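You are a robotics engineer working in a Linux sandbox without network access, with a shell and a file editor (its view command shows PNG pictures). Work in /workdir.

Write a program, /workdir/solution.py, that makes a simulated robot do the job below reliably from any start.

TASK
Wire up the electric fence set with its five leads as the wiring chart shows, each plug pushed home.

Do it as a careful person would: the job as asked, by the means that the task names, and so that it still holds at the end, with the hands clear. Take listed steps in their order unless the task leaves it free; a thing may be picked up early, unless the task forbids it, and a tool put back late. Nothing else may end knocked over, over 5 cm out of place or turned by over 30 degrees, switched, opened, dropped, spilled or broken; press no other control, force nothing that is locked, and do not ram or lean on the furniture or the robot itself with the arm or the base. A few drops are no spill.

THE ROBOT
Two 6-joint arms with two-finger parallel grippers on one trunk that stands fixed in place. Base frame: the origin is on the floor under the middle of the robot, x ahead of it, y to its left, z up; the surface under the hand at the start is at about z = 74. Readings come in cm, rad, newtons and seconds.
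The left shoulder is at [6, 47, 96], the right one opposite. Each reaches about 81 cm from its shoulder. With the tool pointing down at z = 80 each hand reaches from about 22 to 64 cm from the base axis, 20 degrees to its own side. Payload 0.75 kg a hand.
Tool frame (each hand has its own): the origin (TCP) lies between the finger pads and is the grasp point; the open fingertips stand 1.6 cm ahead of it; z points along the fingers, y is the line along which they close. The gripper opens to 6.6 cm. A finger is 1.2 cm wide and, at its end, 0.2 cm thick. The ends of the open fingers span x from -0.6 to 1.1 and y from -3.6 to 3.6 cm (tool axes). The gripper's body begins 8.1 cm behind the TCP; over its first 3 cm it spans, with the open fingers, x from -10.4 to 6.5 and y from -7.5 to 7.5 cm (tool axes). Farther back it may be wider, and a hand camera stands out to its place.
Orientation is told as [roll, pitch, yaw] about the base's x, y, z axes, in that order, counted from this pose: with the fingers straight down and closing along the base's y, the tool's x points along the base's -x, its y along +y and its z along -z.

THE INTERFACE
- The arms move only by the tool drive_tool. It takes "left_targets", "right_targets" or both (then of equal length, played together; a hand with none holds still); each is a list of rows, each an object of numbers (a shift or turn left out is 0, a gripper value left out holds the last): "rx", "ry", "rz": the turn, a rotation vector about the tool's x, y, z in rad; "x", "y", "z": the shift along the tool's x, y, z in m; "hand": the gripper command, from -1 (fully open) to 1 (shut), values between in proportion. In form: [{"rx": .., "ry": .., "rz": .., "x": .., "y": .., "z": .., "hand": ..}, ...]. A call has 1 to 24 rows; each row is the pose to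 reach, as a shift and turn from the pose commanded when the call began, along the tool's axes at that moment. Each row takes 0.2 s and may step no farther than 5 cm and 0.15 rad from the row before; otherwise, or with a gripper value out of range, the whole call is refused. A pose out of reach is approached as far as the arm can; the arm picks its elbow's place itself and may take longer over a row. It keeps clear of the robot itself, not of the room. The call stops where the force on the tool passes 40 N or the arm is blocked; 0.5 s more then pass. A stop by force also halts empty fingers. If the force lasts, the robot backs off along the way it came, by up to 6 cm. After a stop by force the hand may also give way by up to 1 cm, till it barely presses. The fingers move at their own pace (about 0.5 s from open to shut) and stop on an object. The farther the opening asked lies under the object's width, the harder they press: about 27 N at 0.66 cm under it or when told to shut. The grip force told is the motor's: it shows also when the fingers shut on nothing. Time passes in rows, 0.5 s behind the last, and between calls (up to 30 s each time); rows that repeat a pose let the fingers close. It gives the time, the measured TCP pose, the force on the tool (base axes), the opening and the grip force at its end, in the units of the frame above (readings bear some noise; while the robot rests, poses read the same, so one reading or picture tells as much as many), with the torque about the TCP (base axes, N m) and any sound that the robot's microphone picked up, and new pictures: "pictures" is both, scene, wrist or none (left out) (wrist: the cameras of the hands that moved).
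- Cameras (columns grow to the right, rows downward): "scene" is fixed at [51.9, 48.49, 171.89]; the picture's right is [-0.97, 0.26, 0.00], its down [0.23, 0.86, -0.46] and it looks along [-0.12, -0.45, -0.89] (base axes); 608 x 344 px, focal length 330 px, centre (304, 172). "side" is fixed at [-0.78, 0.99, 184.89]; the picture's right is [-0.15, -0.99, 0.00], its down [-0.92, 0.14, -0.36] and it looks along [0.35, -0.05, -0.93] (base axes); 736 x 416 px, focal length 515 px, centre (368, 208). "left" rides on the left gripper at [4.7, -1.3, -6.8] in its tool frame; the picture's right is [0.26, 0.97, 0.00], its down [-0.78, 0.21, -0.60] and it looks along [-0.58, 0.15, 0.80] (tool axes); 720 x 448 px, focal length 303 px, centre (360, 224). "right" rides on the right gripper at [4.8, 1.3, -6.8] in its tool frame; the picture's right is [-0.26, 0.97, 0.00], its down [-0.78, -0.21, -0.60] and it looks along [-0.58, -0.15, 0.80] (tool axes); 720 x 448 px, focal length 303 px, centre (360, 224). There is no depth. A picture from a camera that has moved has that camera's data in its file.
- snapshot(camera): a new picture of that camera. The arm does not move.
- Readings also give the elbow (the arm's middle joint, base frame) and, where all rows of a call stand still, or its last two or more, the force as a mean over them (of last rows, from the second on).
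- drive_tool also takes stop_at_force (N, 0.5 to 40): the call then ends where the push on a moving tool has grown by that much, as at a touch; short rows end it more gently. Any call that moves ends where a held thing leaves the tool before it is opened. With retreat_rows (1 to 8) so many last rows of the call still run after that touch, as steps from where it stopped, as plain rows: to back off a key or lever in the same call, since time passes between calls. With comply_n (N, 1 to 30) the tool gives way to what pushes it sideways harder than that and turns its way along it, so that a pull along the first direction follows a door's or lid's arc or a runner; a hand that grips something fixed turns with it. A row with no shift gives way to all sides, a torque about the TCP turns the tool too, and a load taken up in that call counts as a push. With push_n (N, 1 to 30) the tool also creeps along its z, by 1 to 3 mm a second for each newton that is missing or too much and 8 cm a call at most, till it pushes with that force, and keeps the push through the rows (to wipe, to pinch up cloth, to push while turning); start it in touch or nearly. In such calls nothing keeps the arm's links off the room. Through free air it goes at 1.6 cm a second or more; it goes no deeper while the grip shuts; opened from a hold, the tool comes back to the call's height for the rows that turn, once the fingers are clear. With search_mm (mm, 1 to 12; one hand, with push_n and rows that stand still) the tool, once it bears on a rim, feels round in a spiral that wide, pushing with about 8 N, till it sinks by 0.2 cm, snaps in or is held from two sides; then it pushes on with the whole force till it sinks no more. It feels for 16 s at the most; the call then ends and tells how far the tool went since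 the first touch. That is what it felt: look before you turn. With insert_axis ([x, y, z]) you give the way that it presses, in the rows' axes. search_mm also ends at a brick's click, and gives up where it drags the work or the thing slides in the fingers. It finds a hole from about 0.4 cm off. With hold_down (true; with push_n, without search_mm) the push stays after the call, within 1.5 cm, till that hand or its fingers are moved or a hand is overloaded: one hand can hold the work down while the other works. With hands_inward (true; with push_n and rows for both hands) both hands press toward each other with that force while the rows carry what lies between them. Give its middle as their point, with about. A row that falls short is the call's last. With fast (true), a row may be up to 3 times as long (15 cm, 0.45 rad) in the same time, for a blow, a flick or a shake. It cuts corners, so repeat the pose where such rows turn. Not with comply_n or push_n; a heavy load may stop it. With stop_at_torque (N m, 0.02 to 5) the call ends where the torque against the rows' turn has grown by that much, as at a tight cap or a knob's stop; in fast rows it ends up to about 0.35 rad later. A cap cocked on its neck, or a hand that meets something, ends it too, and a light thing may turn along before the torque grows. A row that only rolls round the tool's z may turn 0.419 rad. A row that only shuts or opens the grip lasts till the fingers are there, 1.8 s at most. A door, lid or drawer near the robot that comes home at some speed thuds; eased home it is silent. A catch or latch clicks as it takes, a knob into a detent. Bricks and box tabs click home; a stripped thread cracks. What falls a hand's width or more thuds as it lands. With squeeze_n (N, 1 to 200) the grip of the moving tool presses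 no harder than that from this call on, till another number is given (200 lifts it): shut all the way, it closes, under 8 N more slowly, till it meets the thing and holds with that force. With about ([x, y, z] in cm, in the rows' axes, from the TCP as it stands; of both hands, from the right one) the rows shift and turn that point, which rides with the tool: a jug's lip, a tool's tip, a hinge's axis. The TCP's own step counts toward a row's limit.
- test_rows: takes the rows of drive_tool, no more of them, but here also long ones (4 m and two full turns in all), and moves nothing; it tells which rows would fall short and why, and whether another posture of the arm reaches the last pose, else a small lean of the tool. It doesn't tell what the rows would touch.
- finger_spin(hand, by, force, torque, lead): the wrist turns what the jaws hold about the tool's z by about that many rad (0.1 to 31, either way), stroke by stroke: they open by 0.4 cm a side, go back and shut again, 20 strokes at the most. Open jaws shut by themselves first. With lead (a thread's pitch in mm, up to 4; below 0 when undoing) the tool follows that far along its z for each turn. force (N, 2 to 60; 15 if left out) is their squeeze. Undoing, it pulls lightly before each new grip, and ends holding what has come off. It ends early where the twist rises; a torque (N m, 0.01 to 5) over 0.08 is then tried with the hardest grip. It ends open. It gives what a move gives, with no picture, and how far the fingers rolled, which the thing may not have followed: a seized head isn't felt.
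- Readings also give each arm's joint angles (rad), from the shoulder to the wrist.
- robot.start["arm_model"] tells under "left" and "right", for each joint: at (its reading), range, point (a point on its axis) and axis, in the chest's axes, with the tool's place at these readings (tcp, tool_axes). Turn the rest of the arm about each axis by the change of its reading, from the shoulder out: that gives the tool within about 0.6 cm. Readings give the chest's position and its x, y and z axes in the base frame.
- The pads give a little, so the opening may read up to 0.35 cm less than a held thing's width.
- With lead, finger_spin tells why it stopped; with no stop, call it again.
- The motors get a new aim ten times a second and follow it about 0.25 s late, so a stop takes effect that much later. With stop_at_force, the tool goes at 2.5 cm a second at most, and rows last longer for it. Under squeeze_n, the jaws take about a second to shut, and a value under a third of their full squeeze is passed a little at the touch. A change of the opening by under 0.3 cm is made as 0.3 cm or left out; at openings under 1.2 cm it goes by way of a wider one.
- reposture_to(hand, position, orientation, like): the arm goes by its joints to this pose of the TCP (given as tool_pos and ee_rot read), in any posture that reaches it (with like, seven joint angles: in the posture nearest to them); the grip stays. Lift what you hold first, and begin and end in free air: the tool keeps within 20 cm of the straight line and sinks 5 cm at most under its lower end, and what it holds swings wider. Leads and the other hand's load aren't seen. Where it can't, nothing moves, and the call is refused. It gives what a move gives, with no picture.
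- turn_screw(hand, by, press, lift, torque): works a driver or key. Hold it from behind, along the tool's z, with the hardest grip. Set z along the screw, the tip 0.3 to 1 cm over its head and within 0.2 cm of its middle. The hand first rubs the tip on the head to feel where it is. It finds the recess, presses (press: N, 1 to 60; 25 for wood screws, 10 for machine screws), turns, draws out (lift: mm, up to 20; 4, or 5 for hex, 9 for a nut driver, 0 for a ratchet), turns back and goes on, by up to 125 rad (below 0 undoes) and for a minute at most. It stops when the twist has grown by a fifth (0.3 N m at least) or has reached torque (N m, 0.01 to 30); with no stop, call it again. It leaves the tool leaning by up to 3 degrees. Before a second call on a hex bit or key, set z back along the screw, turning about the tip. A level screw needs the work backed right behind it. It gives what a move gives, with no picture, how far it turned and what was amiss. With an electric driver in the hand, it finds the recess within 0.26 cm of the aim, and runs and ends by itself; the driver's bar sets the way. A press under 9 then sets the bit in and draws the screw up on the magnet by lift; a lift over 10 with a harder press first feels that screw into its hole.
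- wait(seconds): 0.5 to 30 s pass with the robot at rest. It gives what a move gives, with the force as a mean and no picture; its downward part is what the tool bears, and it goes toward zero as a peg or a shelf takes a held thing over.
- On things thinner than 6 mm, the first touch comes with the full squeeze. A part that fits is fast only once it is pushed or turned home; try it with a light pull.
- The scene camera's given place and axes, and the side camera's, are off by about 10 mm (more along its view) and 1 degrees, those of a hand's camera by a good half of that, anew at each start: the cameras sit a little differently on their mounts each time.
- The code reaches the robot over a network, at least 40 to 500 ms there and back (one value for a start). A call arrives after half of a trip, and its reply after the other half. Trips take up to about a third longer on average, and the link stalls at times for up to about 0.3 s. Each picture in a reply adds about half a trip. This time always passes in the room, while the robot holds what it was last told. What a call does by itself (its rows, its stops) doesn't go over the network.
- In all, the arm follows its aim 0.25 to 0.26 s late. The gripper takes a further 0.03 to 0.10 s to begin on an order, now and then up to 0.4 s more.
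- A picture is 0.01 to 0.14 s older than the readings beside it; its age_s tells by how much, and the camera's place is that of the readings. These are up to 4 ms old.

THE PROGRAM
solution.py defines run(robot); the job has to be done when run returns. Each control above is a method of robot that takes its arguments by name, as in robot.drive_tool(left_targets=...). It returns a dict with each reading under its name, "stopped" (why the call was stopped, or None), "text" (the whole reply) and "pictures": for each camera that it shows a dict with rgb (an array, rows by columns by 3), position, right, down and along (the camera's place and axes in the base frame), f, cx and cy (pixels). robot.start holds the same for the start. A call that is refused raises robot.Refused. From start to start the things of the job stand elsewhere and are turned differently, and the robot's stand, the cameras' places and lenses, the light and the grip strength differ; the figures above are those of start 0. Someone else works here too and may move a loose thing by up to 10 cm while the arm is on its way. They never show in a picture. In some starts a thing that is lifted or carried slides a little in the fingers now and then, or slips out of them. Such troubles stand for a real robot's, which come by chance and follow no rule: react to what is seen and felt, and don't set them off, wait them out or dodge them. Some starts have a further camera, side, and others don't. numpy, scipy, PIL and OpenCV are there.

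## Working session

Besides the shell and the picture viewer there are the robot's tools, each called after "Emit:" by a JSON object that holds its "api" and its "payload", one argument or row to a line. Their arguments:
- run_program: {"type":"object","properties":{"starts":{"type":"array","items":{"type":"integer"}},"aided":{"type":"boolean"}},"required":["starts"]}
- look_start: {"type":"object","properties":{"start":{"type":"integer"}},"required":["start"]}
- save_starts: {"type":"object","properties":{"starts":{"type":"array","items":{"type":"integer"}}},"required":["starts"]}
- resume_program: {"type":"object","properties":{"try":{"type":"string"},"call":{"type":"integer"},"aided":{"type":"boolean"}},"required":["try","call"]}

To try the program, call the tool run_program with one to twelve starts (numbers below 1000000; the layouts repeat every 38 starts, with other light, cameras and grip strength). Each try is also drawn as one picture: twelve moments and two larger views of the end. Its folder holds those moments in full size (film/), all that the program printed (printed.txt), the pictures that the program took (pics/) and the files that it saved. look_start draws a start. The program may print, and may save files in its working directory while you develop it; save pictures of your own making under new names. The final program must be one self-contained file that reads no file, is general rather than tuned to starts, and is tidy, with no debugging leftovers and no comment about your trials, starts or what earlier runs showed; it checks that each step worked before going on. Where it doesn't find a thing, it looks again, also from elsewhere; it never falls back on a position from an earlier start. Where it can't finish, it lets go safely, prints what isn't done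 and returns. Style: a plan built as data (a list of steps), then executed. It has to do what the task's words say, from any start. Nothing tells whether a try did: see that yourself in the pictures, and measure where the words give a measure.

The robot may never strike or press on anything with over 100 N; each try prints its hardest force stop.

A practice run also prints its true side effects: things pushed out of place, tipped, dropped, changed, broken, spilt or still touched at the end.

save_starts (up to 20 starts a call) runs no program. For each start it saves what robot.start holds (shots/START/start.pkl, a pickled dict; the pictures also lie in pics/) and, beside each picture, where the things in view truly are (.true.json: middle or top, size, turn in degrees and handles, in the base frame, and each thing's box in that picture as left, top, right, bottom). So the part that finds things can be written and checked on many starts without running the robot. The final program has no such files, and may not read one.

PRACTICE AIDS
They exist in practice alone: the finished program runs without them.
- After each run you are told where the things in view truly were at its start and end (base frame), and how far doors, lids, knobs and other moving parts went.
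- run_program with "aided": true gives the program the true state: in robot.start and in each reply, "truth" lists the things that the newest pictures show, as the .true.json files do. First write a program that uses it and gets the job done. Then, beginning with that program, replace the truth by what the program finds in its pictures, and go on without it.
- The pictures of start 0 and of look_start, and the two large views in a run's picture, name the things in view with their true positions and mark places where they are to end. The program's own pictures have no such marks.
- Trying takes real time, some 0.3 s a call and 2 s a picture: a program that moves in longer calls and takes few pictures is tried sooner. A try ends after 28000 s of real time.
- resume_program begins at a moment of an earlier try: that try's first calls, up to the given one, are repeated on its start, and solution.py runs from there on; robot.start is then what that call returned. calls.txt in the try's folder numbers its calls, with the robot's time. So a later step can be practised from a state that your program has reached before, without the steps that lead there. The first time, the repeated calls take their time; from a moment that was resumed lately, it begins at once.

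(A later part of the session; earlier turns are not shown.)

View /workdir/dev/t.png

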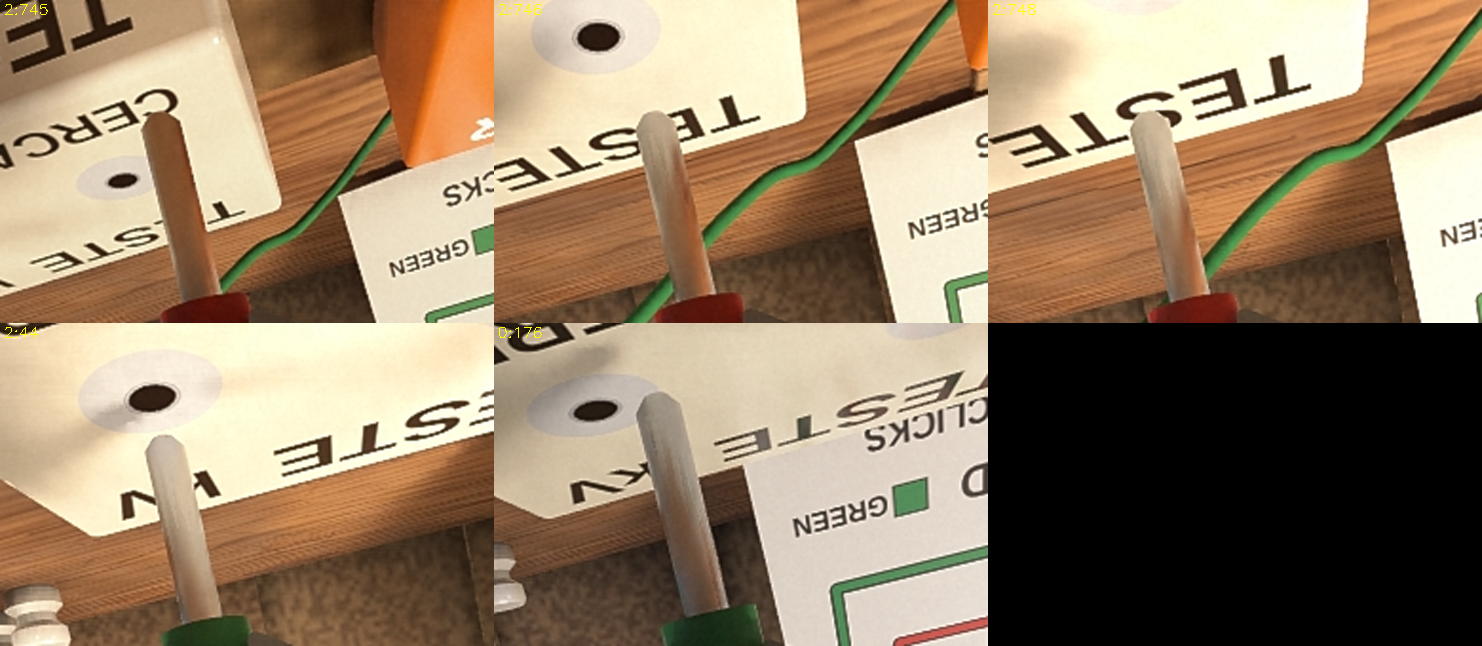

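```bash
cd /workdir; wc -l src/*.py; cat src/p1.py src/p3.py
```

```text
  135 src/p1.py
  414 src/p2.py
  147 src/p3.py
  181 src/p4.py
  433 src/p5.py
   27 src/x_sing.py
    9 src/x_survey.py
 1346 total
"""Wire up the electric fence set: five leads, ten plugs, each pushed home.

Lengths are in cm and angles in rad unless a name says otherwise. Everything is found with the
hand cameras. A plug is picked with the gripper leaning back over its cord, stood upright, lined
up with the socket in the picture, lowered into the hole and pushed until it snaps.
"""
import copy
import itertools
from dataclasses import dataclass

import cv2
import numpy as np
from scipy.optimize import least_squares
from scipy.spatial.transform import Rotation

# ------------------------------------------------------------------------------------- geometry

X_AXIS, Y_AXIS, Z_AXIS = np.eye(3)
FINGERS_DOWN = np.diag([-1.0, 1.0, -1.0])


def norm(v):
    return np.linalg.norm(v, axis=-1)


def unit(v):
    return v / norm(v)[..., None]


def dot(a, b):
    return (a * b).sum(-1, keepdims=True)


def rotation(vector):
    return Rotation.from_rotvec(vector).as_matrix()


def rotation_vector(matrix):
    return Rotation.from_matrix(matrix).as_rotvec()


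def about(axis, angle):
    """Rotation matrices about the coordinate axis 0, 1 or 2, for any array of angles."""
    i, j = (axis + 1) % 3, (axis + 2) % 3
    matrix = np.zeros(np.shape(angle) + (3, 3))
    matrix[..., axis, axis] = 1
    matrix[..., i, i] = matrix[..., j, j] = np.cos(angle)
    matrix[..., j, i] = np.sin(angle)
    matrix[..., i, j] = -np.sin(angle)
    return matrix


def turn_onto(a, b):
    """The shortest rotation that takes the direction a to the direction b."""
    axis = np.cross(a, b)
    return rotation(axis / (norm(axis) + 1e-12) * np.arctan2(norm(axis), a @ b))


def tilted(axis, by):
    """The direction axis, tilted by two small angles."""
    first = unit(np.cross(axis, Z_AXIS if abs(axis[2]) < 0.7 else Y_AXIS))
    return unit(axis + by[..., :1] * first + by[..., 1:] * np.cross(axis, first))


def heading(angle):
    return np.stack([np.cos(angle), np.sin(angle), np.zeros_like(angle)], -1)


def facing(yaw_degrees, pitch_degrees):
    return about(2, np.radians(yaw_degrees)) @ about(1, np.radians(pitch_degrees)) @ FINGERS_DOWN


# ----------------------------------------------------------------------------------- kinematics

UPPER_ARM, ELBOW_BEND, FOREARM, HAND = np.hypot(30, 6), np.arctan2(6, 30), 30.0, 20.0
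SHOULDER = {"left": np.array([6.0, 47, 96]), "right": np.array([6.0, -47, 96])}
JOINT_SIGN = {"left": np.array([-1, 1, 1, -1, 1, -1]), "right": np.ones(6)}
JOINT_LOW = np.array([-3.054, -1.815, 0.035, -3.054, -1.833, -3.054])
JOINT_HIGH = np.array([3.054, 1.222, 3.107, 3.054, 2.199, 3.054])
JOINT_PLAY = np.array([2.5, 14, 6.5, 3, 3.5, 0.5]) * 1e-3  # how far friction holds a joint back


def forward(side, joints):
    """The tool's place and axes, and the elbow's place, for any array of postures."""
    q = np.moveaxis(joints * JOINT_SIGN[side], -1, 0)
    waist = about(2, q[0])
    elbow = SHOULDER[side] + UPPER_ARM * (waist @ about(1, q[1] + ELBOW_BEND))[..., 2]
    forearm = waist @ about(1, q[1] + q[2])
    axes = forearm @ about(2, q[3]) @ about(1, q[4]) @ about(2, q[5])
    return elbow + FOREARM * forearm[..., 2] + HAND * axes[..., 2], axes, elbow


def inverse(side, place, axes, bend):
    """Postures for tool poses, with the wrist bent to the side bend (+1 or -1); NaN if too far."""
    wrist = place - HAND * axes[..., 2] - SHOULDER[side]
    span = norm(wrist)
    span = np.where((span > 12) & (span < UPPER_ARM + FOREARM - 0.05), span, np.nan)
    slope = np.arctan2(norm(wrist[..., :2]), wrist[..., 2])
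    waist = np.arctan2(wrist[..., 1], wrist[..., 0])
    upper = slope - np.arccos((UPPER_ARM**2 + span**2 - FOREARM**2) / (2 * UPPER_ARM * span))
    lower = slope + np.arccos((FOREARM**2 + span**2 - UPPER_ARM**2) / (2 * FOREARM * span))
    rest = np.swapaxes(about(2, waist) @ about(1, lower), -1, -2) @ axes
    joints = [waist, upper - ELBOW_BEND, lower - upper + ELBOW_BEND,
              np.arctan2(bend * rest[..., 1, 2], bend * rest[..., 0, 2]),
              bend * np.arccos(np.clip(rest[..., 2, 2], -1, 1)),
              np.arctan2(bend * rest[..., 2, 1], -bend * rest[..., 2, 0])]
    return np.stack(np.broadcast_arrays(*joints), -1) * JOINT_SIGN[side]


def joint_room(joints):
    """How far the joints are from their nearest limit; negative for an impossible posture."""
    return np.nan_to_num(np.minimum(joints - JOINT_LOW, JOINT_HIGH - joints).min(-1), nan=-1.0)


def jacobian(side, joints, point=np.zeros(3)):
    """How a point of the tool shifts, and how the tool turns, with each joint."""
    place, axes, _ = forward(side, joints + 1e-5 * np.eye(7, 6))
    spot = place + axes @ point
    return np.hstack([spot[:6] - spot[6], rotation_vector(axes[:6] @ axes[6].T)]).T / 1e-5


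def swing(side, start, end, count=24):
    """Postures from start to end: the tool point goes straight, the wrist joints turn evenly."""
    share = np.linspace(0, 1, count + 1)[:, None]
    first, last = forward(side, np.array([start, end]))[0]
    wanted, joints = first + share * (last - first), start + share * (end - start)
    for _ in range(8):
        place = forward(side, joints[:, None] + 1e-4 * np.eye(4, 6) * [[1], [1], [1], [0]])[0]
        slope = (place[:, :3] - place[:, 3:]) / 1e-4
        normal = slope @ np.swapaxes(slope, 1, 2) + 4 * np.eye(3)
        step = np.linalg.solve(normal, slope @ (wanted - place[:, 3])[..., None])[..., 0]
        joints[:, :3] += np.clip(step, -0.25, 0.25)
    return joints


# ------------------------------------------------------------------------------------- one arm

FULL_OPENING = 6.6


class Trouble(Exception):
    """A step did not work; the message says what was seen or felt."""


class Arm:
    """An arm with its camera. Poses are true ones: the readings, corrected by what was seen."""

    def __init__(self, robot, side):
        self.robot, self.side = robot, side
        self.twist = np.eye(3)      # turns the tool's axes as read into the true ones
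        self.mount = np.zeros(3)    # the camera's true place less the given one, in tool axes
        self.read(robot.start)
        self.aim = self.joints      # the commanded posture

    def read(self, reply):
        self.reply = reply
        self.place = np.array(reply[self.side + "_tool_pos"], float)
        turn = Rotation.from_euler("xyz", reply[self.side + "_ee_rot"]).as_matrix()
        self.axes_read = turn @ FINGERS_DOWN
        self.opening = reply[self.side + "_gripper_width"]
        self.force = np.array(reply[self.side + "_wrist_force"], float)
        joints = np.delete(np.array(reply[self.side + "_joint angles"], float), 2)
        place, axes, _ = forward(self.side, joints)
        self.joints = joints + self.joint_step(joints, self.place - place,
                                               rotation_vector(self.axes_read @ axes.T))

    @property
    def axes(self):
        return self.twist @ self.axes_read

    @property
    def holds_plug(self):
        return 1.05 < self.opening < 1.5 and self.reply[self.side + "_finger_force"] > 5

    def posture(self, place, axes, bend):
        return inverse(self.side, np.asarray(place, float), self.twist.T @ axes, bend)

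    def joint_step(self, joints, shift, turn, point=np.zeros(3)):
        """The small change of posture that shifts a tool point and turns the tool as asked."""
        weight = np.array([50, 50, 50, 250, 250, 250])
        slope = weight[:, None] * jacobian(self.side, joints, point)
        return np.linalg.solve(slope.T @ slope + 400 * np.eye(6),
                               slope.T @ (weight * np.r_[shift, turn]))

    def send(self, postures, opening=None, picture=False, **options):
        """Commands postures, one a row. Tells whether all of them were carried out."""
        for first in range(0, len(postures), 24):
            chunk = np.array(postures[first:first + 24])
            origin, frame, _ = forward(self.side, self.aim)
            places, axes, _ = forward(self.side, chunk)
            moves = np.hstack([(places - origin) @ frame / 100, rotation_vector(frame.T @ axes)])
            rows = [dict(zip(("x", "y", "z", "rx", "ry", "rz"), move)) for move in moves.tolist()]
            if opening is not None:
                rows = [dict(row, hand=1 - 2 * opening / FULL_OPENING) for row in rows]
            wanted = "wrist" if picture and first + 24 >= len(postures) else "none"
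            self.read(self.robot.drive_tool(**{self.side + "_targets": rows}, pictures=wanted,
                                            **options))
            self.aim = chunk[-1]
            log_call(self, len(rows), options)  #D
            if self.reply["stopped"] or "out of reach" in self.reply["text"]:
                self.aim = self.joints
                return False
        return True

    def follow(self, path, pace=3.0, settle=0, free=True, **options):
        """Goes along a fine path of postures, leading each joint by its play.

        pace is the largest step of a row. With free, the arm touches nothing at the end, so a
        lag beyond the play is the arm's sag and is left out of the next move.
        """
        lead, rows = self.aim - self.joints, []
        places, axes, _ = forward(self.side, np.array(path))
        size = np.maximum(norm(np.diff(places, axis=0)) / pace,
                          norm(rotation_vector(axes[1:] @ np.swapaxes(axes[:-1], 1, 2))) / 0.11)
        size = np.maximum(size, abs(np.diff(path, axis=0)).max(1) / 0.16)
        along = np.r_[0, np.cumsum(size + 1e-9)]
        marks = np.linspace(0, along[-1], int(along[-1]) + 2)
        knots = np.array([np.interp(marks, along, joint) for joint in np.transpose(path)]).T
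        for before, knot in zip(knots, knots[1:]):
            lead = np.where(abs(knot - before) > 7e-4, np.sign(knot - before) * JOINT_PLAY, lead)
            rows.append(knot + lead)
        done = self.send(rows + rows[-1:] * settle, **options)
        if free:
            self.aim = self.joints + np.clip(self.aim - self.joints, -JOINT_PLAY, JOINT_PLAY)
        return done

    def line(self, place, axes=None, start=None):
        """Postures along a straight, evenly turning way of the tool."""
        joints = self.joints if start is None else start
        origin, frame, _ = forward(self.side, joints)
        turn = np.zeros(3) if axes is None else rotation_vector(self.twist.T @ axes @ frame.T)
        count = 2 + int(norm(place - origin) / 0.7 + norm(turn) / 0.04)
        path = [joints]
        for share in np.linspace(0, 1, count + 1)[1:]:
            here, now, _ = forward(self.side, path[-1])
            shift = origin + share * (place - origin) - here
            rest = rotation_vector(rotation(share * turn) @ frame @ now.T)
            path.append(path[-1] + self.joint_step(path[-1], shift, rest))

    def move(self, place, axes=None, within=np.inf, **options):
        """Goes straight to a pose, and makes up for it if it ends farther off than within."""
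        for _ in range(3):
            if not self.follow(self.line(place, axes), **options):
                return False
            if norm(self.place - place) < within:
                break
        return True

    def nudge(self, point, shift, **options):
        """One small step of a tool point, with hardly any turn."""
        step = self.joint_step(self.joints, shift, np.zeros(3), point)
        return self.follow([self.joints, self.joints + step], **options)

    def grip(self, opening, rows=3, **options):
        """Sets the fingers; a stop by force halts them, so the order may have to be repeated."""
        return any(self.send([self.aim] * rows, opening, **options) for _ in range(3))

    def relax(self):
        """Takes the command back to where the arm is, so that it presses on nothing."""
        self.send([self.joints])

    def push_down(self, force, rows):
        """Pushes straight down with a force. Tells whether something snapped."""
        self.send([self.aim] * rows, push_n=force, comply_n=1, insert_axis=(-self.axes[2]).tolist())
        downward = self.joint_step(self.joints, -Z_AXIS, np.zeros(3))
        self.aim = self.joints + JOINT_PLAY * np.clip(downward / 0.01, -1, 1)
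        return "snap" in self.reply["text"]

    def view(self):
        """What the hand camera sees now."""
        if self.side not in self.reply.get("pictures", {}):
            self.send([self.aim], picture=True)
        return View(self.reply["pictures"][self.side], self)

    def view_in(self, reply):
        """An earlier reply's picture, placed by what is known of the camera now."""
        then = copy.copy(self)
        then.read(reply)
        return then.view()
```

```bash
cd /workdir; cat src/p2.py
```

```text
# ------------------------------------------------------------------- pictures and outline fitting


class View:
    """One picture of a hand camera, placed in the base frame."""

    def __init__(self, picture, arm):
        given = np.array([picture["right"], picture["down"], picture["along"]], float).T
        self.tool_place, self.tool_axes, self.opening = arm.place, arm.axes, arm.opening
        self.axes = arm.twist @ Rotation.from_matrix(given).as_matrix()
        self.place = (arm.place + arm.twist @ (np.array(picture["position"]) - arm.place)
                      + arm.axes @ arm.mount)
        self.focal = picture["f"]
        self.centre = np.array([picture["cx"], picture["cy"]]) - 0.5
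        self.image = cv2.GaussianBlur(picture["rgb"].astype(np.float32), (0, 0), 0.7)
        self.size = np.array(self.image.shape[1::-1])
        self.edge_maps = {}

    def project(self, points):
        local = (points - self.place) @ self.axes
        return local[..., :2] / np.maximum(local[..., 2:], 0.5) * self.focal + self.centre

    def inside(self, pixels):
        return ((pixels >= 1) & (pixels <= self.size - 2)).all(-1)

    @staticmethod
    def sample(image, pixels):
        flat = pixels.reshape(-1, pixels.shape[-2], 2).astype(np.float32)
        values = cv2.remap(image, flat[..., 0], flat[..., 1], cv2.INTER_LINEAR,
                           borderMode=cv2.BORDER_REPLICATE)
        return values.reshape(pixels.shape[:-1] + image.shape[2:])

    def plan_view(self, height, low, high, step):
        """The picture as a map of a level plane: colours, their places, and which are in view."""
        x, y = np.meshgrid(np.arange(low[0], high[0], step), np.arange(low[1], high[1], step),
                           indexing="ij")
        places = np.dstack([x, y, np.full(x.shape, height)])
        pixels = self.project(places)
        free = self.sample(self.past_fingers(), pixels) > 0
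        return self.sample(self.image, pixels), places, self.inside(pixels) & free

    def past_fingers(self):
        """A mask of the pixels that the fingers leave free."""
        mask = np.ones(self.image.shape[:2], np.uint8)
        for side in (-1, 1):
            corners = finger_corners(self.opening, side, (0, 5.5))
            pixels = self.project(self.tool_place + corners @ self.tool_axes.T)
            cv2.fillConvexPoly(mask, cv2.convexHull(pixels.astype(np.int32)), 0)
        return cv2.erode(mask, np.ones((5, 5)))

    def outline(self, points, tangents):
        """Pixels and normals of outline points."""
        pixels = self.project(points)
        along = unit(self.project(points + 0.01 * tangents) - pixels + 1e-9)
        return pixels, np.stack([along[..., 1], -along[..., 0]], -1)

    def support(self, outline, blur=0.7):
        """For each outline point, how well an edge of its direction shows there (-1 to 1)."""
        if blur not in self.edge_maps:
            gx, gy = (cv2.Sobel(self.image, -1, *order) / 8 for order in ((1, 0), (0, 1)))
            xx, xy, yy = (gx * gx).sum(2), (gx * gy).sum(2), (gy * gy).sum(2)
            doubled = np.dstack([xx - yy, 2 * xy]) / (xx + yy + 64)[..., None]
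            self.edge_maps[blur] = cv2.GaussianBlur(doubled, (0, 0), blur)
        pixels, normals = self.outline(*outline)
        found, nx, ny = self.sample(self.edge_maps[blur], pixels), normals[..., 0], normals[..., 1]
        agreement = found[..., 0] * (nx * nx - ny * ny) + found[..., 1] * 2 * nx * ny
        return agreement * self.inside(pixels)

    def nearest_edges(self, pixels, normals, reach):
        """Offset and strength of the best edge across each outline point."""
        offsets = np.arange(-reach - 1, reach + 1.01, 0.25)
        profile = self.sample(self.image, pixels[:, None] + offsets[:, None] * normals[:, None])
        strength, offsets = norm(profile[:, 4:] - profile[:, :-4]), offsets[2:-2]
        middle = strength[:, 1:-1]
        peak = (middle >= strength[:, 2:]) & (middle > strength[:, :-2])
        merit = np.sqrt(middle) * peak * np.exp(-0.5 * (offsets[1:-1] / reach) ** 2)
        rows, best = np.arange(len(pixels)), np.clip(merit.argmax(1) + 1, 2, len(offsets) - 3)
        before, top, after = (strength[rows, best + k] for k in (-2, 0, 2))
        fine = np.clip(0.5 * (before - after) / np.minimum(before - 2 * top + after, -1e-3), -1, 1)
        return offsets[best] + 0.5 * fine, top * (merit.max(1) > 0) * self.inside(pixels)


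def search_outline(views, model, spread, count=500, seed=0):
    """Coarse search for the parameters at which model(parameters, view) lies on edges."""
    random, spread = np.random.default_rng(seed), np.array(spread)
    trials = random.normal(0, 1, (3 * count, len(spread))) * spread
    trials[0] = 0
    for blur in (3, 2, 2, 1.5, 1, 1, 0.7):
        merit = np.mean([view.support(model(trials, view), blur).mean(-1) for view in views], 0)
        merit -= 0.004 * ((trials / spread) ** 2).sum(1)
        best = trials[np.argsort(-merit)[:count // 20]]
        one, other = best[random.integers(len(best), size=(2, count))]
        trials = (best.repeat(20, 0) + 0.5 * (one - other) * random.random((count, 1))
                  + random.normal(0, 0.02, one.shape) * spread)
        trials[0] = best[0]
    return trials[0]


def fit_outline(views, model, start, spread, reaches=(4, 3, 2, 2, 1.5, 1.5)):
    """Robust fit of a model's outline to the edges near it. Gives parameters and their support."""
    values, prior = np.array(start, float), 1 / np.array(spread) ** 2
    for reach in reaches:
        offsets, strengths, slopes = [], [], []
        for view in views:
            points, tangents = model(values + 1e-4 * np.eye(len(values) + 1, len(values)), view)
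            pixels, normals = view.outline(points[-1], tangents[-1])
            offset, strength = view.nearest_edges(pixels, normals, reach)
            offsets.append(offset)
            strengths.append(strength)
            slopes.append(((view.project(points[:-1]) - pixels) * normals).sum(-1).T / 1e-4)
        offset, strength, slope = map(np.concatenate, (offsets, strengths, slopes))
        step = np.zeros(len(values))
        for power in (1, 1, 2, 2, 2, 2):
            miss = (offset - slope @ step) / (reach / 4)
            weight = strength**2 / (strength**2 + 100) / (1 + miss**2) ** power / 0.4**2
            step = np.linalg.solve(slope.T @ (weight[:, None] * slope) + np.diag(prior),
                                   slope.T @ (weight * offset) - prior * values)
        values = values + step
    return values, np.mean([view.support(model(values[None], view)).mean() for view in views])


# ------------------------------------------------------------------------------ camera and fingers

FINGER_END, FINGER_MIDDLE, FINGER_HALF_WIDTH = 1.6, 0.25, 0.48  # tool z and x of a fingertip


def finger_corners(opening, side, depths):
    """The corners of one finger's cross-sections at some depths behind its tip (tool axes)."""
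    return np.array([[FINGER_MIDDLE + edge * (FINGER_HALF_WIDTH + 0.21 * depth),
                      side * (opening / 2 - 0.02 + (0.26 + 0.44 * depth if outer else 0.05 * depth)),
                      FINGER_END - depth] for depth in depths for outer in (0, 1) for edge in (1, -1)])


def finger_outline(shift, view):
    """The outline of both fingertips for a camera that sits off by shift (tool axes)."""
    camera = (view.place - view.tool_place) @ view.tool_axes
    edges = []
    for side in (-1, 1):
        corners = finger_corners(view.opening, side, (0, 3))
        inner_face_shows = side * camera[1] < 0 or view.opening > 5
        pairs = ((2, 6), (0, 1), (1, 5)) if inner_face_shows else ((2, 6),)
        edges += [(corners[i], corners[j] - corners[i]) for i, j in pairs]
    share = np.linspace(0.08, 0.92, 14)[:, None]
    points = np.vstack([start + share * run for start, run in edges])
    tangents = np.vstack([np.tile(run, (len(share), 1)) for _, run in edges]) @ view.tool_axes.T
    points = view.tool_place + (points - shift[:, None]) @ view.tool_axes.T
    return points, np.broadcast_to(tangents, points.shape)


def find_camera_mount(views):
    """Where the camera truly sits, from the fingertips at several openings, and the support."""
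    spread = (0.45, 0.35, 0.55)
    return fit_outline(views, finger_outline, search_outline(views, finger_outline, spread), spread)


# ------------------------------------------------------------------------------------ the board

TABLE, SOCKET_TOP = 74.0, 80.3
RING_RADIUS, HOLE_RADIUS = 1.1, 0.365
# The sockets from the robot's left to its right: name, distance along the row, and the warmth
# (red less blue, over their sum) of the box that carries it.
SOCKETS = [
    ("PAINEL SOL", 0.0, 0.05), ("BATERIA 12 V", 10.5, 0.05),
    ("REGULADOR SOL", 21.3, -0.45), ("REGULADOR BAT", 26.5, -0.45), ("REGULADOR CARGA", 31.7, -0.45),
    ("ELETRIFICADOR 12 V", 40.8, 0.7), ("ELETRIFICADOR CERCA", 47.5, 0.7),
    ("ELETRIFICADOR TERRA", 53.2, 0.7), ("TESTE CERCA", 64.0, 0.12), ("TESTE TERRA", 70.0, 0.12),
]
SOCKET_NAMES, ROW, BOX_WARMTH = (np.array(column) for column in zip(*SOCKETS))


def socket_row(board):
    """The sockets' places for a board at (x, y of the first socket, turn)."""
    return np.array([board[0], board[1], SOCKET_TOP]) + np.outer(ROW, heading(board[2] - np.pi / 2))


def find_dark_dots(view):
    """Places, strengths and box warmth of what looks like a socket's hole from above."""
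    colours, places, seen = view.plan_view(SOCKET_TOP, (42, -62), (70, 45), 0.1)
    grey = cv2.GaussianBlur((colours.min(2) + colours.mean(2)) / 2, (0, 0), 0.8)
    reach = norm(np.moveaxis(np.mgrid[-12:13, -12:13], 0, -1))
    ring = ((reach > 6.5) & (reach < 8.5)).astype(np.uint8)
    low, high = cv2.erode(grey, ring), cv2.dilate(grey, ring)
    merit = (low - grey - 0.5 * (high - low)) / (high + 30) * seen
    peaks = np.argwhere((merit == cv2.dilate(merit, np.ones((15, 15)))) & (merit > 0.06))
    peaks = peaks[np.argsort(-merit[tuple(peaks.T)])[:16]]
    spots = places[tuple(peaks.T)]
    if not len(spots):
        return spots, np.zeros(0), np.zeros(0)
    around = spots[:, None] + 1.6 * heading(np.linspace(0, 2 * np.pi, 16, endpoint=False))
    red, _, blue = np.median(view.sample(view.image, view.project(around)), 1).T
    return spots, merit[tuple(peaks.T)], (red - blue) / (red + blue + 20)


def identify_sockets(view):
    """Which socket shows at which pixel, from the row's spacing and the boxes' colours."""
    spots, merit, warmth = find_dark_dots(view)
    vote = np.minimum(merit / 0.25, 1) * (0.2 + np.exp(-((warmth - BOX_WARMTH[:, None]) / 0.3) ** 2))
    best, found = 3.5, {}
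    for a, b in itertools.permutations(spots, 2):
        if a[1] - b[1] < 8 or abs(a[0] - b[0]) > 0.2 * (a[1] - b[1]):
            continue
        for i, j in itertools.combinations(range(len(ROW)), 2):
            stretch = np.log(norm(a - b) / (ROW[j] - ROW[i]))
            if abs(stretch) > 0.2:
                continue
            miss = norm((a + np.outer((ROW - ROW[i]) / (ROW[j] - ROW[i]), b - a))[:, None] - spots)
            total = (np.exp(-0.5 * (miss / 0.6) ** 2) * vote).max(1).sum() - 20 * stretch**2
            if total > best:
                best = total
                found = {k: view.project(spots[row.argmin()])
                         for k, row in enumerate(miss) if row.min() < 1.1}
    return found


def fit_board(sightings):
    """The board's place and each arm's twist, from (side, view, sockets seen in it)."""
    sides = sorted({side for side, _, _ in sightings})

    def misses(values):
        row, twists = socket_row(values[:3]), values[3:3 + 3 * len(sides)].reshape(-1, 3)
        slack = values[3 + 3 * len(sides):].reshape(-1, 6)
        result = [values[2:3] / 0.02, twists.ravel() / 0.05, (slack / ([0.3] * 3 + [0.01] * 3)).ravel()]
        for (side, view, seen), own in zip(sightings, slack):
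            turn = rotation(twists[sides.index(side)] + own[3:])
            places = view.tool_place + (row[list(seen)] - view.tool_place - own[:3]) @ turn
            result.append((view.project(places) - list(seen.values())).ravel())
        return np.concatenate(result)

    start = np.r_[53, 27, np.zeros(1 + 3 * len(sides) + 6 * len(sightings))]
    values = least_squares(misses, least_squares(misses, start).x, loss="soft_l1", f_scale=2).x
    return values[:3], {side: rotation(values[3 + 3 * k:6 + 3 * k]) for k, side in enumerate(sides)}


def ring_outline(centre, normal):
    """The rim of a socket's ring and of its dark hole."""
    angles = np.r_[np.arange(48) / 48, np.arange(24) / 24][:, None] * 2 * np.pi
    radius, height = np.repeat([[RING_RADIUS, 0], [HOLE_RADIUS, 0.035]], [48, 24], 0).T[..., None]
    first = unit(np.cross(normal, Y_AXIS))[..., None, :]
    second = np.cross(normal[..., None, :], first)
    outward = np.cos(angles) * first + np.sin(angles) * second
    points = centre[..., None, :] + height * normal[..., None, :] + radius * outward
    return points, np.cos(angles) * second - np.sin(angles) * first


def find_ring(view, centre, normal, spread):
    """A socket's centre and normal near the given ones, and the support."""
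    def model(values, _):
        return ring_outline(centre + values[:, :3], tilted(normal, values[:, 3:]))
    spread = np.r_[spread, 0.03, 0.03]
    start = search_outline([view], model, spread * [1, 1, 1, 0.3, 0.3])
    values, support = fit_outline([view], model, start, spread)
    return centre + values[:3], tilted(normal, values[3:]), support


# ------------------------------------------------------------------------------------ the plugs

PIN_LENGTH, PIN_RADIUS, BODY_LENGTH, BODY_RADIUS, BOOT_LENGTH = 3.03, 0.315, 2.645, 0.7, 1.04
DIPS = (0, 0.45, 0.9)  # the slants at which a loose plug is looked for
# hue and its tolerance in degrees, and the least saturation
HUES = {"yellow": (56, 20, 0.22), "blue": (220, 22, 0.3), "red": (1, 14, 0.45), "green": (120, 45, 0.25)}


@dataclass
class Plug:
    """front is where the pin leaves the body; axis points to the pin's tip."""
    front: np.ndarray
    axis: np.ndarray
    merit: float = 0.0

    def at(self, distance):
        return self.front + distance * self.axis

    @property
    def middle(self):
        return self.at(-BODY_LENGTH / 2)

    @property
    def rear(self):
        return self.at(-BODY_LENGTH - BOOT_LENGTH)

    @property
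    def tip(self):
        return self.at(PIN_LENGTH)

    @property
    def dip(self):
        return np.arcsin(-self.axis[2])

    @property
    def floor(self):
        """The height of its lowest point."""
        return min(self.middle[2] - BODY_RADIUS, self.at(PIN_LENGTH - PIN_RADIUS)[2] - PIN_RADIUS)


def plug_outline(front, axis, camera):
    """The outline of pin, body and boot as seen from camera, for any array of poses."""
    front, axis = front[..., None, :], axis[..., None, :]
    ahead = dot(camera - front, axis)
    toward = camera - front - ahead * axis
    distance, toward = norm(toward)[..., None], unit(toward)
    across = np.cross(axis, toward)
    boot = np.linspace(0.2, 0.85, 5)
    along = np.r_[np.linspace(0.15, PIN_LENGTH - 0.42, 16), np.linspace(-0.15, 0.15 - BODY_LENGTH, 16),
                  -BODY_LENGTH - boot * BOOT_LENGTH][:, None]
    radius = np.r_[[PIN_RADIUS] * 16, [BODY_RADIUS] * 16, 0.4 - 0.13 * boot][:, None]
    lean = np.minimum(radius / distance, 1)
    parts = [(front + along * axis + radius * (lean * toward + side * np.sqrt(1 - lean**2) * across),
              axis + 0 * along) for side in (-1, 1)]
    angles = np.linspace(-1, 1, 10)[:, None]
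    for at, faces_camera in ((0, ahead > 0), (-BODY_LENGTH, ahead < -BODY_LENGTH)):
        rim = np.where(faces_camera, -toward, toward)
        parts.append((front + at * axis + BODY_RADIUS * (np.cos(angles) * rim + np.sin(angles) * across),
                      np.cos(angles) * across - np.sin(angles) * rim))
    ball = front + (PIN_LENGTH - PIN_RADIUS) * axis
    onward = np.cross(across, unit(camera - ball))
    parts.append((ball + PIN_RADIUS * (np.cos(angles) * -onward + np.sin(angles) * across),
                  np.cos(angles) * across + np.sin(angles) * onward))
    return tuple(np.concatenate(part, -2) for part in zip(*parts))


def fit_plug(view, plug, across, spread, seeds=0):
    """A plug's pose near the given one, with its support as merit.

    spread: shift along the axis, across it (the given way) and the third way; tilt both ways.
    """
    third = unit(np.cross(plug.axis, across))
    frame = np.array([plug.axis, np.cross(third, plug.axis), third])

    def pose(values):
        return plug.front + values[..., :3] @ frame, unit(plug.axis + values[..., 3:] @ frame[1:])

    def model(values, _):
        return plug_outline(*pose(values), view.place)

    starts = [np.zeros(5)] + [search_outline([view], model, spread, seed=seed) for seed in range(seeds)]
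    values, support = max((fit_outline([view], model, start, spread) for start in starts),
                          key=lambda result: result[1])
    return Plug(*pose(values), support)


def likeness(colours, colour, wood):
    """How much each pixel looks like a plug's colour or like metal, from 0 to 1."""
    hue, saturation, value = np.moveaxis(cv2.cvtColor(colours / 255, cv2.COLOR_RGB2HSV), -1, 0)
    dark = np.clip((0.68 - value / wood) / 0.12, 0, 1)
    if colour == "metal":
        return np.clip((0.38 - saturation) / 0.15, 0, 1) * (1 - dark)
    if colour == "black":
        return dark * np.clip((0.38 - saturation) / 0.1, 0, 1)
    middle, tolerance, least = HUES[colour]
    off = abs((hue - middle + 180) % 360 - 180) / tolerance
    return np.clip((1 - off) / 0.35, 0, 1) * np.clip((saturation - least) / 0.1 + 0.5, 0, 1)


def find_plugs(view, colour, low, high, floor=TABLE, dips=DIPS):
    """The plugs of a colour within a rectangle, the most certain first.

    A plug lies level on the floor, or its cord holds it up at a slant with the pin on the floor.
    """
    step, height = 0.125, floor + BODY_RADIUS
    colours, places, seen = view.plan_view(height, np.subtract(low, 5), np.add(high, 5), step)
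    if seen.sum() < 500:
        return []
    wood = np.percentile(colours.max(2)[seen], 65) / 255
    body, metal, black = (likeness(colours, kind, wood) * seen for kind in (colour, "metal", "black"))
    body = cv2.morphologyEx(body, cv2.MORPH_CLOSE, cv2.getStructuringElement(cv2.MORPH_ELLIPSE, (7, 7)))

    def colour_merit(fronts, axes):
        sides = unit(np.cross(fronts - view.place, axes))

        def mean(image, alongs, acrosses=(0,)):
            along, across = np.array(list(itertools.product(alongs, acrosses))).T[..., None]
            rays = fronts[:, None] + along * axes[:, None] + across * sides[:, None] - view.place
            spots = view.place + rays * (height - view.place[2]) / np.minimum(rays[..., 2:], -0.1)
            return view.sample(image, (spots - places[0, 0])[..., 1::-1] / step).mean(1)

        length, pin = np.linspace(-2.4, -0.25, 6), np.linspace(0.9, 2.7, 6)
        fill = mean(body, length, (-0.45, 0, 0.45)) - mean(body, length, (-1.2, 1.2))
        ends = mean(metal, pin) - mean(metal, pin, (-0.8, 0.8)) - mean(body, pin)
        in_view = mean(seen.astype(np.float32), np.linspace(-3, 2, 6), (-0.7, 0.7)) > 0.7
        return (fill + 0.5 * ends + 0.2 * mean(black, (-3.0, -3.3))) * (in_view & (fill > 0.45) & (ends > 0.1))

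    blob = cv2.GaussianBlur(body, (0, 0), 0.45 / step) - cv2.GaussianBlur(body, (0, 0), 1.2 / step)
    within = ((places[..., :2] >= low) & (places[..., :2] <= high)).all(-1)
    peaks = np.argwhere((blob == cv2.dilate(blob, np.ones((17, 17)))) & (blob > 0.25) & within)
    turn, slide, sway = (grid.reshape(-1, 1) for grid in np.meshgrid(
        np.radians(np.arange(0, 360, 6)), np.linspace(-0.9, 0.9, 7), [-0.15, 0, 0.15]))
    plugs = []
    for peak, dip in itertools.product(peaks[np.argsort(-blob[tuple(peaks.T)])[:6]], dips):
        ray = places[tuple(peak)] - view.place
        axes = np.cos(dip) * heading(turn[:, 0]) - np.sin(dip) * Z_AXIS
        sides = unit(np.cross(ray, axes))
        middle = places[tuple(peak)] + ray / ray[2] * max(0, 4 * np.sin(dip) - 0.4)
        fronts = middle + (slide + BODY_LENGTH / 2) * axes + sway * sides
        merit = colour_merit(fronts, axes)
        best = merit.argmax()
        if merit[best] > 0:
            spread = (0.4, 0.3, 0.3 + 1.2 * dip, 0.12, 0.06 + 0.25 * dip)
            plug = fit_plug(view, Plug(fronts[best], axes[best]), sides[best], spread, 1)
            merit = colour_merit(plug.front[None], plug.axis[None])[0]
            log("     candidate", colour, plug.middle, plug.axis, "dip", dip, "colour %.2f support %.2f" % (merit, plug.merit))  #D
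            if plug.merit > 0.27 and merit > 0 and abs(plug.dip - dip) < 0.4:
                plugs.append(Plug(plug.front, plug.axis, plug.merit * merit * (1 - 0.2 * dip)))
    return distinct(plugs)


def distinct(plugs):
    """The most certain of each group of sightings of one plug."""
    kept = []
    for plug in sorted(plugs, key=lambda plug: -plug.merit):
        if all(norm((plug.middle - other.middle) * [1, 1, 0.3]) > 2.5 for other in kept):
            kept.append(plug)
    return kept
```

```bash
cd /workdir; cat src/p4.py
```

```text
# ------------------------------------------------------------------------------------- planning

PICK_OPENING, LOOK_OPENING = 2.8, 1.3
STICK_OUT = 0.5  # how far the body of a held plug stands out past the fingertips
GRASP_DEPTH = 0.8  # how far the plug's axis passes ahead of the tool point, at best
BLOCKED = 1000.0  # the cost of what cannot be done


def corners(*spans):
    return np.array(list(itertools.product(*spans)), float)


GRIPPER = np.vstack([
    corners((-3, 3), np.linspace(-7.5, 7.5, 7), (-8.1, -10)),   # rails
    corners((-10.9, -8.6, -6.3), (-2.2, 0, 2.2), (-9.4, -13)),  # motor
    corners((4.7, 6.6), (-3.3, 0, 3.3), (-6, -8)),              # camera
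    corners((-2.6, 2.6), (-3.8, 3.8), (-4.4,)),                 # roots of the fingers
    corners((-3, 3), (-3, 3), (-14, -18, -23)),                 # wrist
])
FINGERTIPS = corners((-0.35, 0.85), (-1.7, 1.7), (FINGER_END,))


@dataclass
class Grasp:
    """A way to take a plug: the angle from the fingers to the pin and the roll round the pin.

    Both may be arrays, for many grasps at once.
    """
    angle: float
    roll: float
    bend: int = 1
    cost: float = 0.0

    def down(self, plug):
        """The way across the plug along which the fingers go over it."""
        level = unit(np.cross(plug.axis, Z_AXIS) + 1e-9 * X_AXIS)
        roll = np.asarray(self.roll)[..., None]
        return np.cos(roll) * np.cross(plug.axis, level) - np.sin(roll) * level

    def pose(self, plug):
        """The tool's place and axes: the plug deep in the fingers, but these clear of its floor."""
        angle, down = np.asarray(self.angle)[..., None], self.down(plug)
        sine, cosine = np.sin(angle), np.cos(angle)
        x, z = sine * plug.axis - cosine * down, cosine * plug.axis + sine * down
        axes = np.stack([x, np.cross(z, x), z], -1)
        ahead = (FINGER_MIDDLE + FINGER_HALF_WIDTH) * sine + FINGER_END * cosine + STICK_OUT
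        place = plug.front - ahead * plug.axis - GRASP_DEPTH * down
        lowest = place[..., 2:] + (axes[..., 2, :] @ FINGERTIPS.T).min(-1, keepdims=True)
        lift = np.maximum(0, plug.floor + 0.22 - lowest) / np.maximum(-down[..., 2:], 0.2)
        return place - lift * down, axes

    def hover(self, plug):
        place, axes = self.pose(plug)
        return place - 3.5 * axes[..., 2] + 1.5 * Z_AXIS, axes

    def held(self, plug):
        """The plug in the tool's frame."""
        place, axes = self.pose(plug)
        return Plug((plug.front - place) @ axes, plug.axis @ axes)


USUAL_HOLD = Grasp(np.radians(55), 0).held(Plug(np.zeros(3), X_AXIS))


class Room:
    """What the arms must keep clear of, and ways around it."""

    def __init__(self, board=(55, 27, 0)):
        self.sockets = socket_row(board)
        self.taken = []  # the places of the sockets with a plug in them

    def obstacles(self):
        far, low, high = 500, self.sockets.min(0), self.sockets.max(0)
        boxes = [((-far, -far, 0), (far, far, TABLE)),
                 ((-far, -far, 0), (17.3, far, 85)),                        # the robot's stand
                 ((high[0] + 8, -far, 0), (far, far, 102)),                 # chart and solar panel
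                 (low - [5.2, 5, 9], high + [5.2, 5, -5]),                  # the board
                 (low - [3.7, 3.2, 9], high + [3.7, 3.2, 0])]               # the boxes
        boxes += [(socket - 0.8, socket + [0.8, 0.8, 5]) for socket in self.taken]
        return np.array(boxes, float)

    def distance(self, points, skip_table=False):
        """The least distance of a set of points from the obstacles; negative inside one."""
        boxes = self.obstacles()[int(skip_table):]
        out = np.maximum(boxes[:, 0] - points[..., None, :], points[..., None, :] - boxes[:, 1])
        return (norm(np.maximum(out, 0)) + np.minimum(out.max(-1), 0)).min((-1, -2))

    def clearance(self, arm, joints, extra=None):
        place, axes, elbow = forward(arm.side, joints)
        shape = GRIPPER if extra is None else np.vstack([GRIPPER, extra])
        points = place[..., None, :] + shape @ np.swapaxes(arm.twist @ axes, -1, -2)
        wrist = place - HAND * axes[..., 2]
        forearm = np.stack([wrist + share * (elbow - wrist) for share in (0, 0.3, 0.6)], -2)
        return np.minimum(self.distance(points), self.distance(forearm) - 3.5)

    def posture_cost(self, arm, joints):
        """High near the joints' limits, a stretched arm, a straight wrist and obstacles."""
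        usable = joint_room(joints) > 0.06
        joints = np.nan_to_num(joints)
        clearance = self.clearance(arm, joints)
        cost = (8 * np.maximum(0, 0.3 - joint_room(joints)) + 6 * np.maximum(0, 0.6 - joints[..., 2])
                + 8 * np.maximum(0, 0.35 - abs(joints[..., 4])) + 2 * np.maximum(0, 2 - clearance))
        return np.where(usable & (clearance > 0.6) & (joints[..., 2] > 0.33), cost, BLOCKED)

    def upright(self, arm, held, tip):
        """Postures that hold a plug upright with its tip at a place, and their costs."""
        yaws, postures = np.arange(-36, 37, 12), []
        for yaw in yaws:
            axes = facing(yaw, -55)
            axes = turn_onto(axes @ held.axis, -Z_AXIS) @ axes
            place = tip - axes @ held.tip
            postures += [arm.posture(place, axes, bend) for bend in (1, -1)]
        postures = np.array(postures)
        return postures, self.posture_cost(arm, postures) + (yaws.repeat(2) / 28) ** 2

    def insertions(self, arm, held, socket):
        """Postures for the first look at a socket, and the costs of plugging in from them."""
        postures, cost = self.upright(arm, held, socket + [-5.5, 0, 2.5])
        return postures, np.maximum(cost, self.upright(arm, held, socket - [0, 0, 1.5])[1])

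    def grasp(self, arm, plug, socket=None):
        """The best grasp of a plug: one for plugging it into socket or, with none, for moving it."""
        angles = (55, 61) if socket is not None else (90, 75, 60)
        rolls = [0] + [sign * roll for roll in (6, 12, 20, 30, 45, 60, 80, 100) for sign in (1, -1)]
        angle, roll, bend = corners(np.radians(angles), np.radians(rolls), (1, -1)).T
        grasps = Grasp(angle, roll, bend)
        place, axes = grasps.pose(plug)
        postures = np.array([arm.posture(place, axes, bend), arm.posture(*grasps.hover(plug), bend)])
        costs = self.posture_cost(arm, postures).max(0) + 5 * abs(angle - angle[0]) + abs(roll)
        costs += BLOCKED * (abs(postures[0] - postures[1]).max(1) > 0.8)
        shallow = dot(plug.front - place, grasps.down(plug))[:, 0] - (1.05 if socket is not None else 1.2)
        costs += 14 * np.maximum(0, shallow) + BLOCKED * (shallow > 0.3)
        tips = place[:, None] + FINGERTIPS @ np.swapaxes(axes, 1, 2)
        costs += 5 * np.maximum(0, 0.6 - self.distance(tips, skip_table=True))
        if socket is not None:
            ends, end_costs = self.insertions(arm, USUAL_HOLD, socket)
            travel = np.nan_to_num(abs(postures[0, :, None, 3:] - ends[:, 3:]).sum(-1), nan=BLOCKED)
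            costs += (end_costs + 0.25 * travel).min(1)
        best = costs.argmin()
        return Grasp(angle[best], roll[best], int(bend[best]), costs[best])

    def way(self, arm, goal, held=None, tether=None):
        """A clear path to a posture: straight there if that is free, otherwise higher up.

        tether is the place at which the held plug's cord is fast, and the cord's length.
        """
        extra = FINGERTIPS if held is None else np.vstack([FINGERTIPS, held.tip])
        ends = np.array([arm.joints, goal])
        needed = min(2.0, self.clearance(arm, ends, extra).min() - 0.25)
        places, best = forward(arm.side, ends)[0], (-np.inf, None)
        for height in (0, 82, 86, 90, 95, 102):
            first, last = (arm.line(np.r_[place[:2], max(place[2], height)], start=joints)
                           for place, joints in zip(places, ends))
            middle = swing(arm.side, first[-1], last[-1])
            path = np.vstack([first, middle, last[::-1]])
            room = joint_room(path).min() - min(0.03, joint_room(ends).min() - 0.01)
            slack = min(self.clearance(arm, path, extra).min() - needed, 20 * room)
            if tether is not None:
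                place, axes, _ = forward(arm.side, path)
                span = norm(place + arm.twist @ axes @ held.rear - tether[0])
                slack = min(slack, max(tether[1], span[0], span[-1]) + 0.3 - span.max())
            if slack >= 0:
                return path
            best = max(best, (slack, path), key=lambda entry: entry[0])
        if best[0] + needed < min(0.3, needed):
            raise Trouble("no clear way for the arm")
        return best[1]


def towed(plug, way, length):
    """Where a lying plug ends up when the other end of its cord is carried along a way."""
    rear, middle = plug.rear[:2], plug.front[:2]
    for start, end in zip(way, way[1:]):
        for place in np.linspace(start, end, 12):
            reach = np.sqrt(max(length**2 - (place[2] + 2 - TABLE) ** 2, 25))
            pull = place[:2] - rear
            rear = rear + unit(pull) * max(0, norm(pull) - reach)
            middle = rear + unit(middle - rear) * (BODY_LENGTH + BOOT_LENGTH)
    return Plug(np.r_[middle, TABLE + BODY_RADIUS], np.r_[unit(middle - rear), 0])
```

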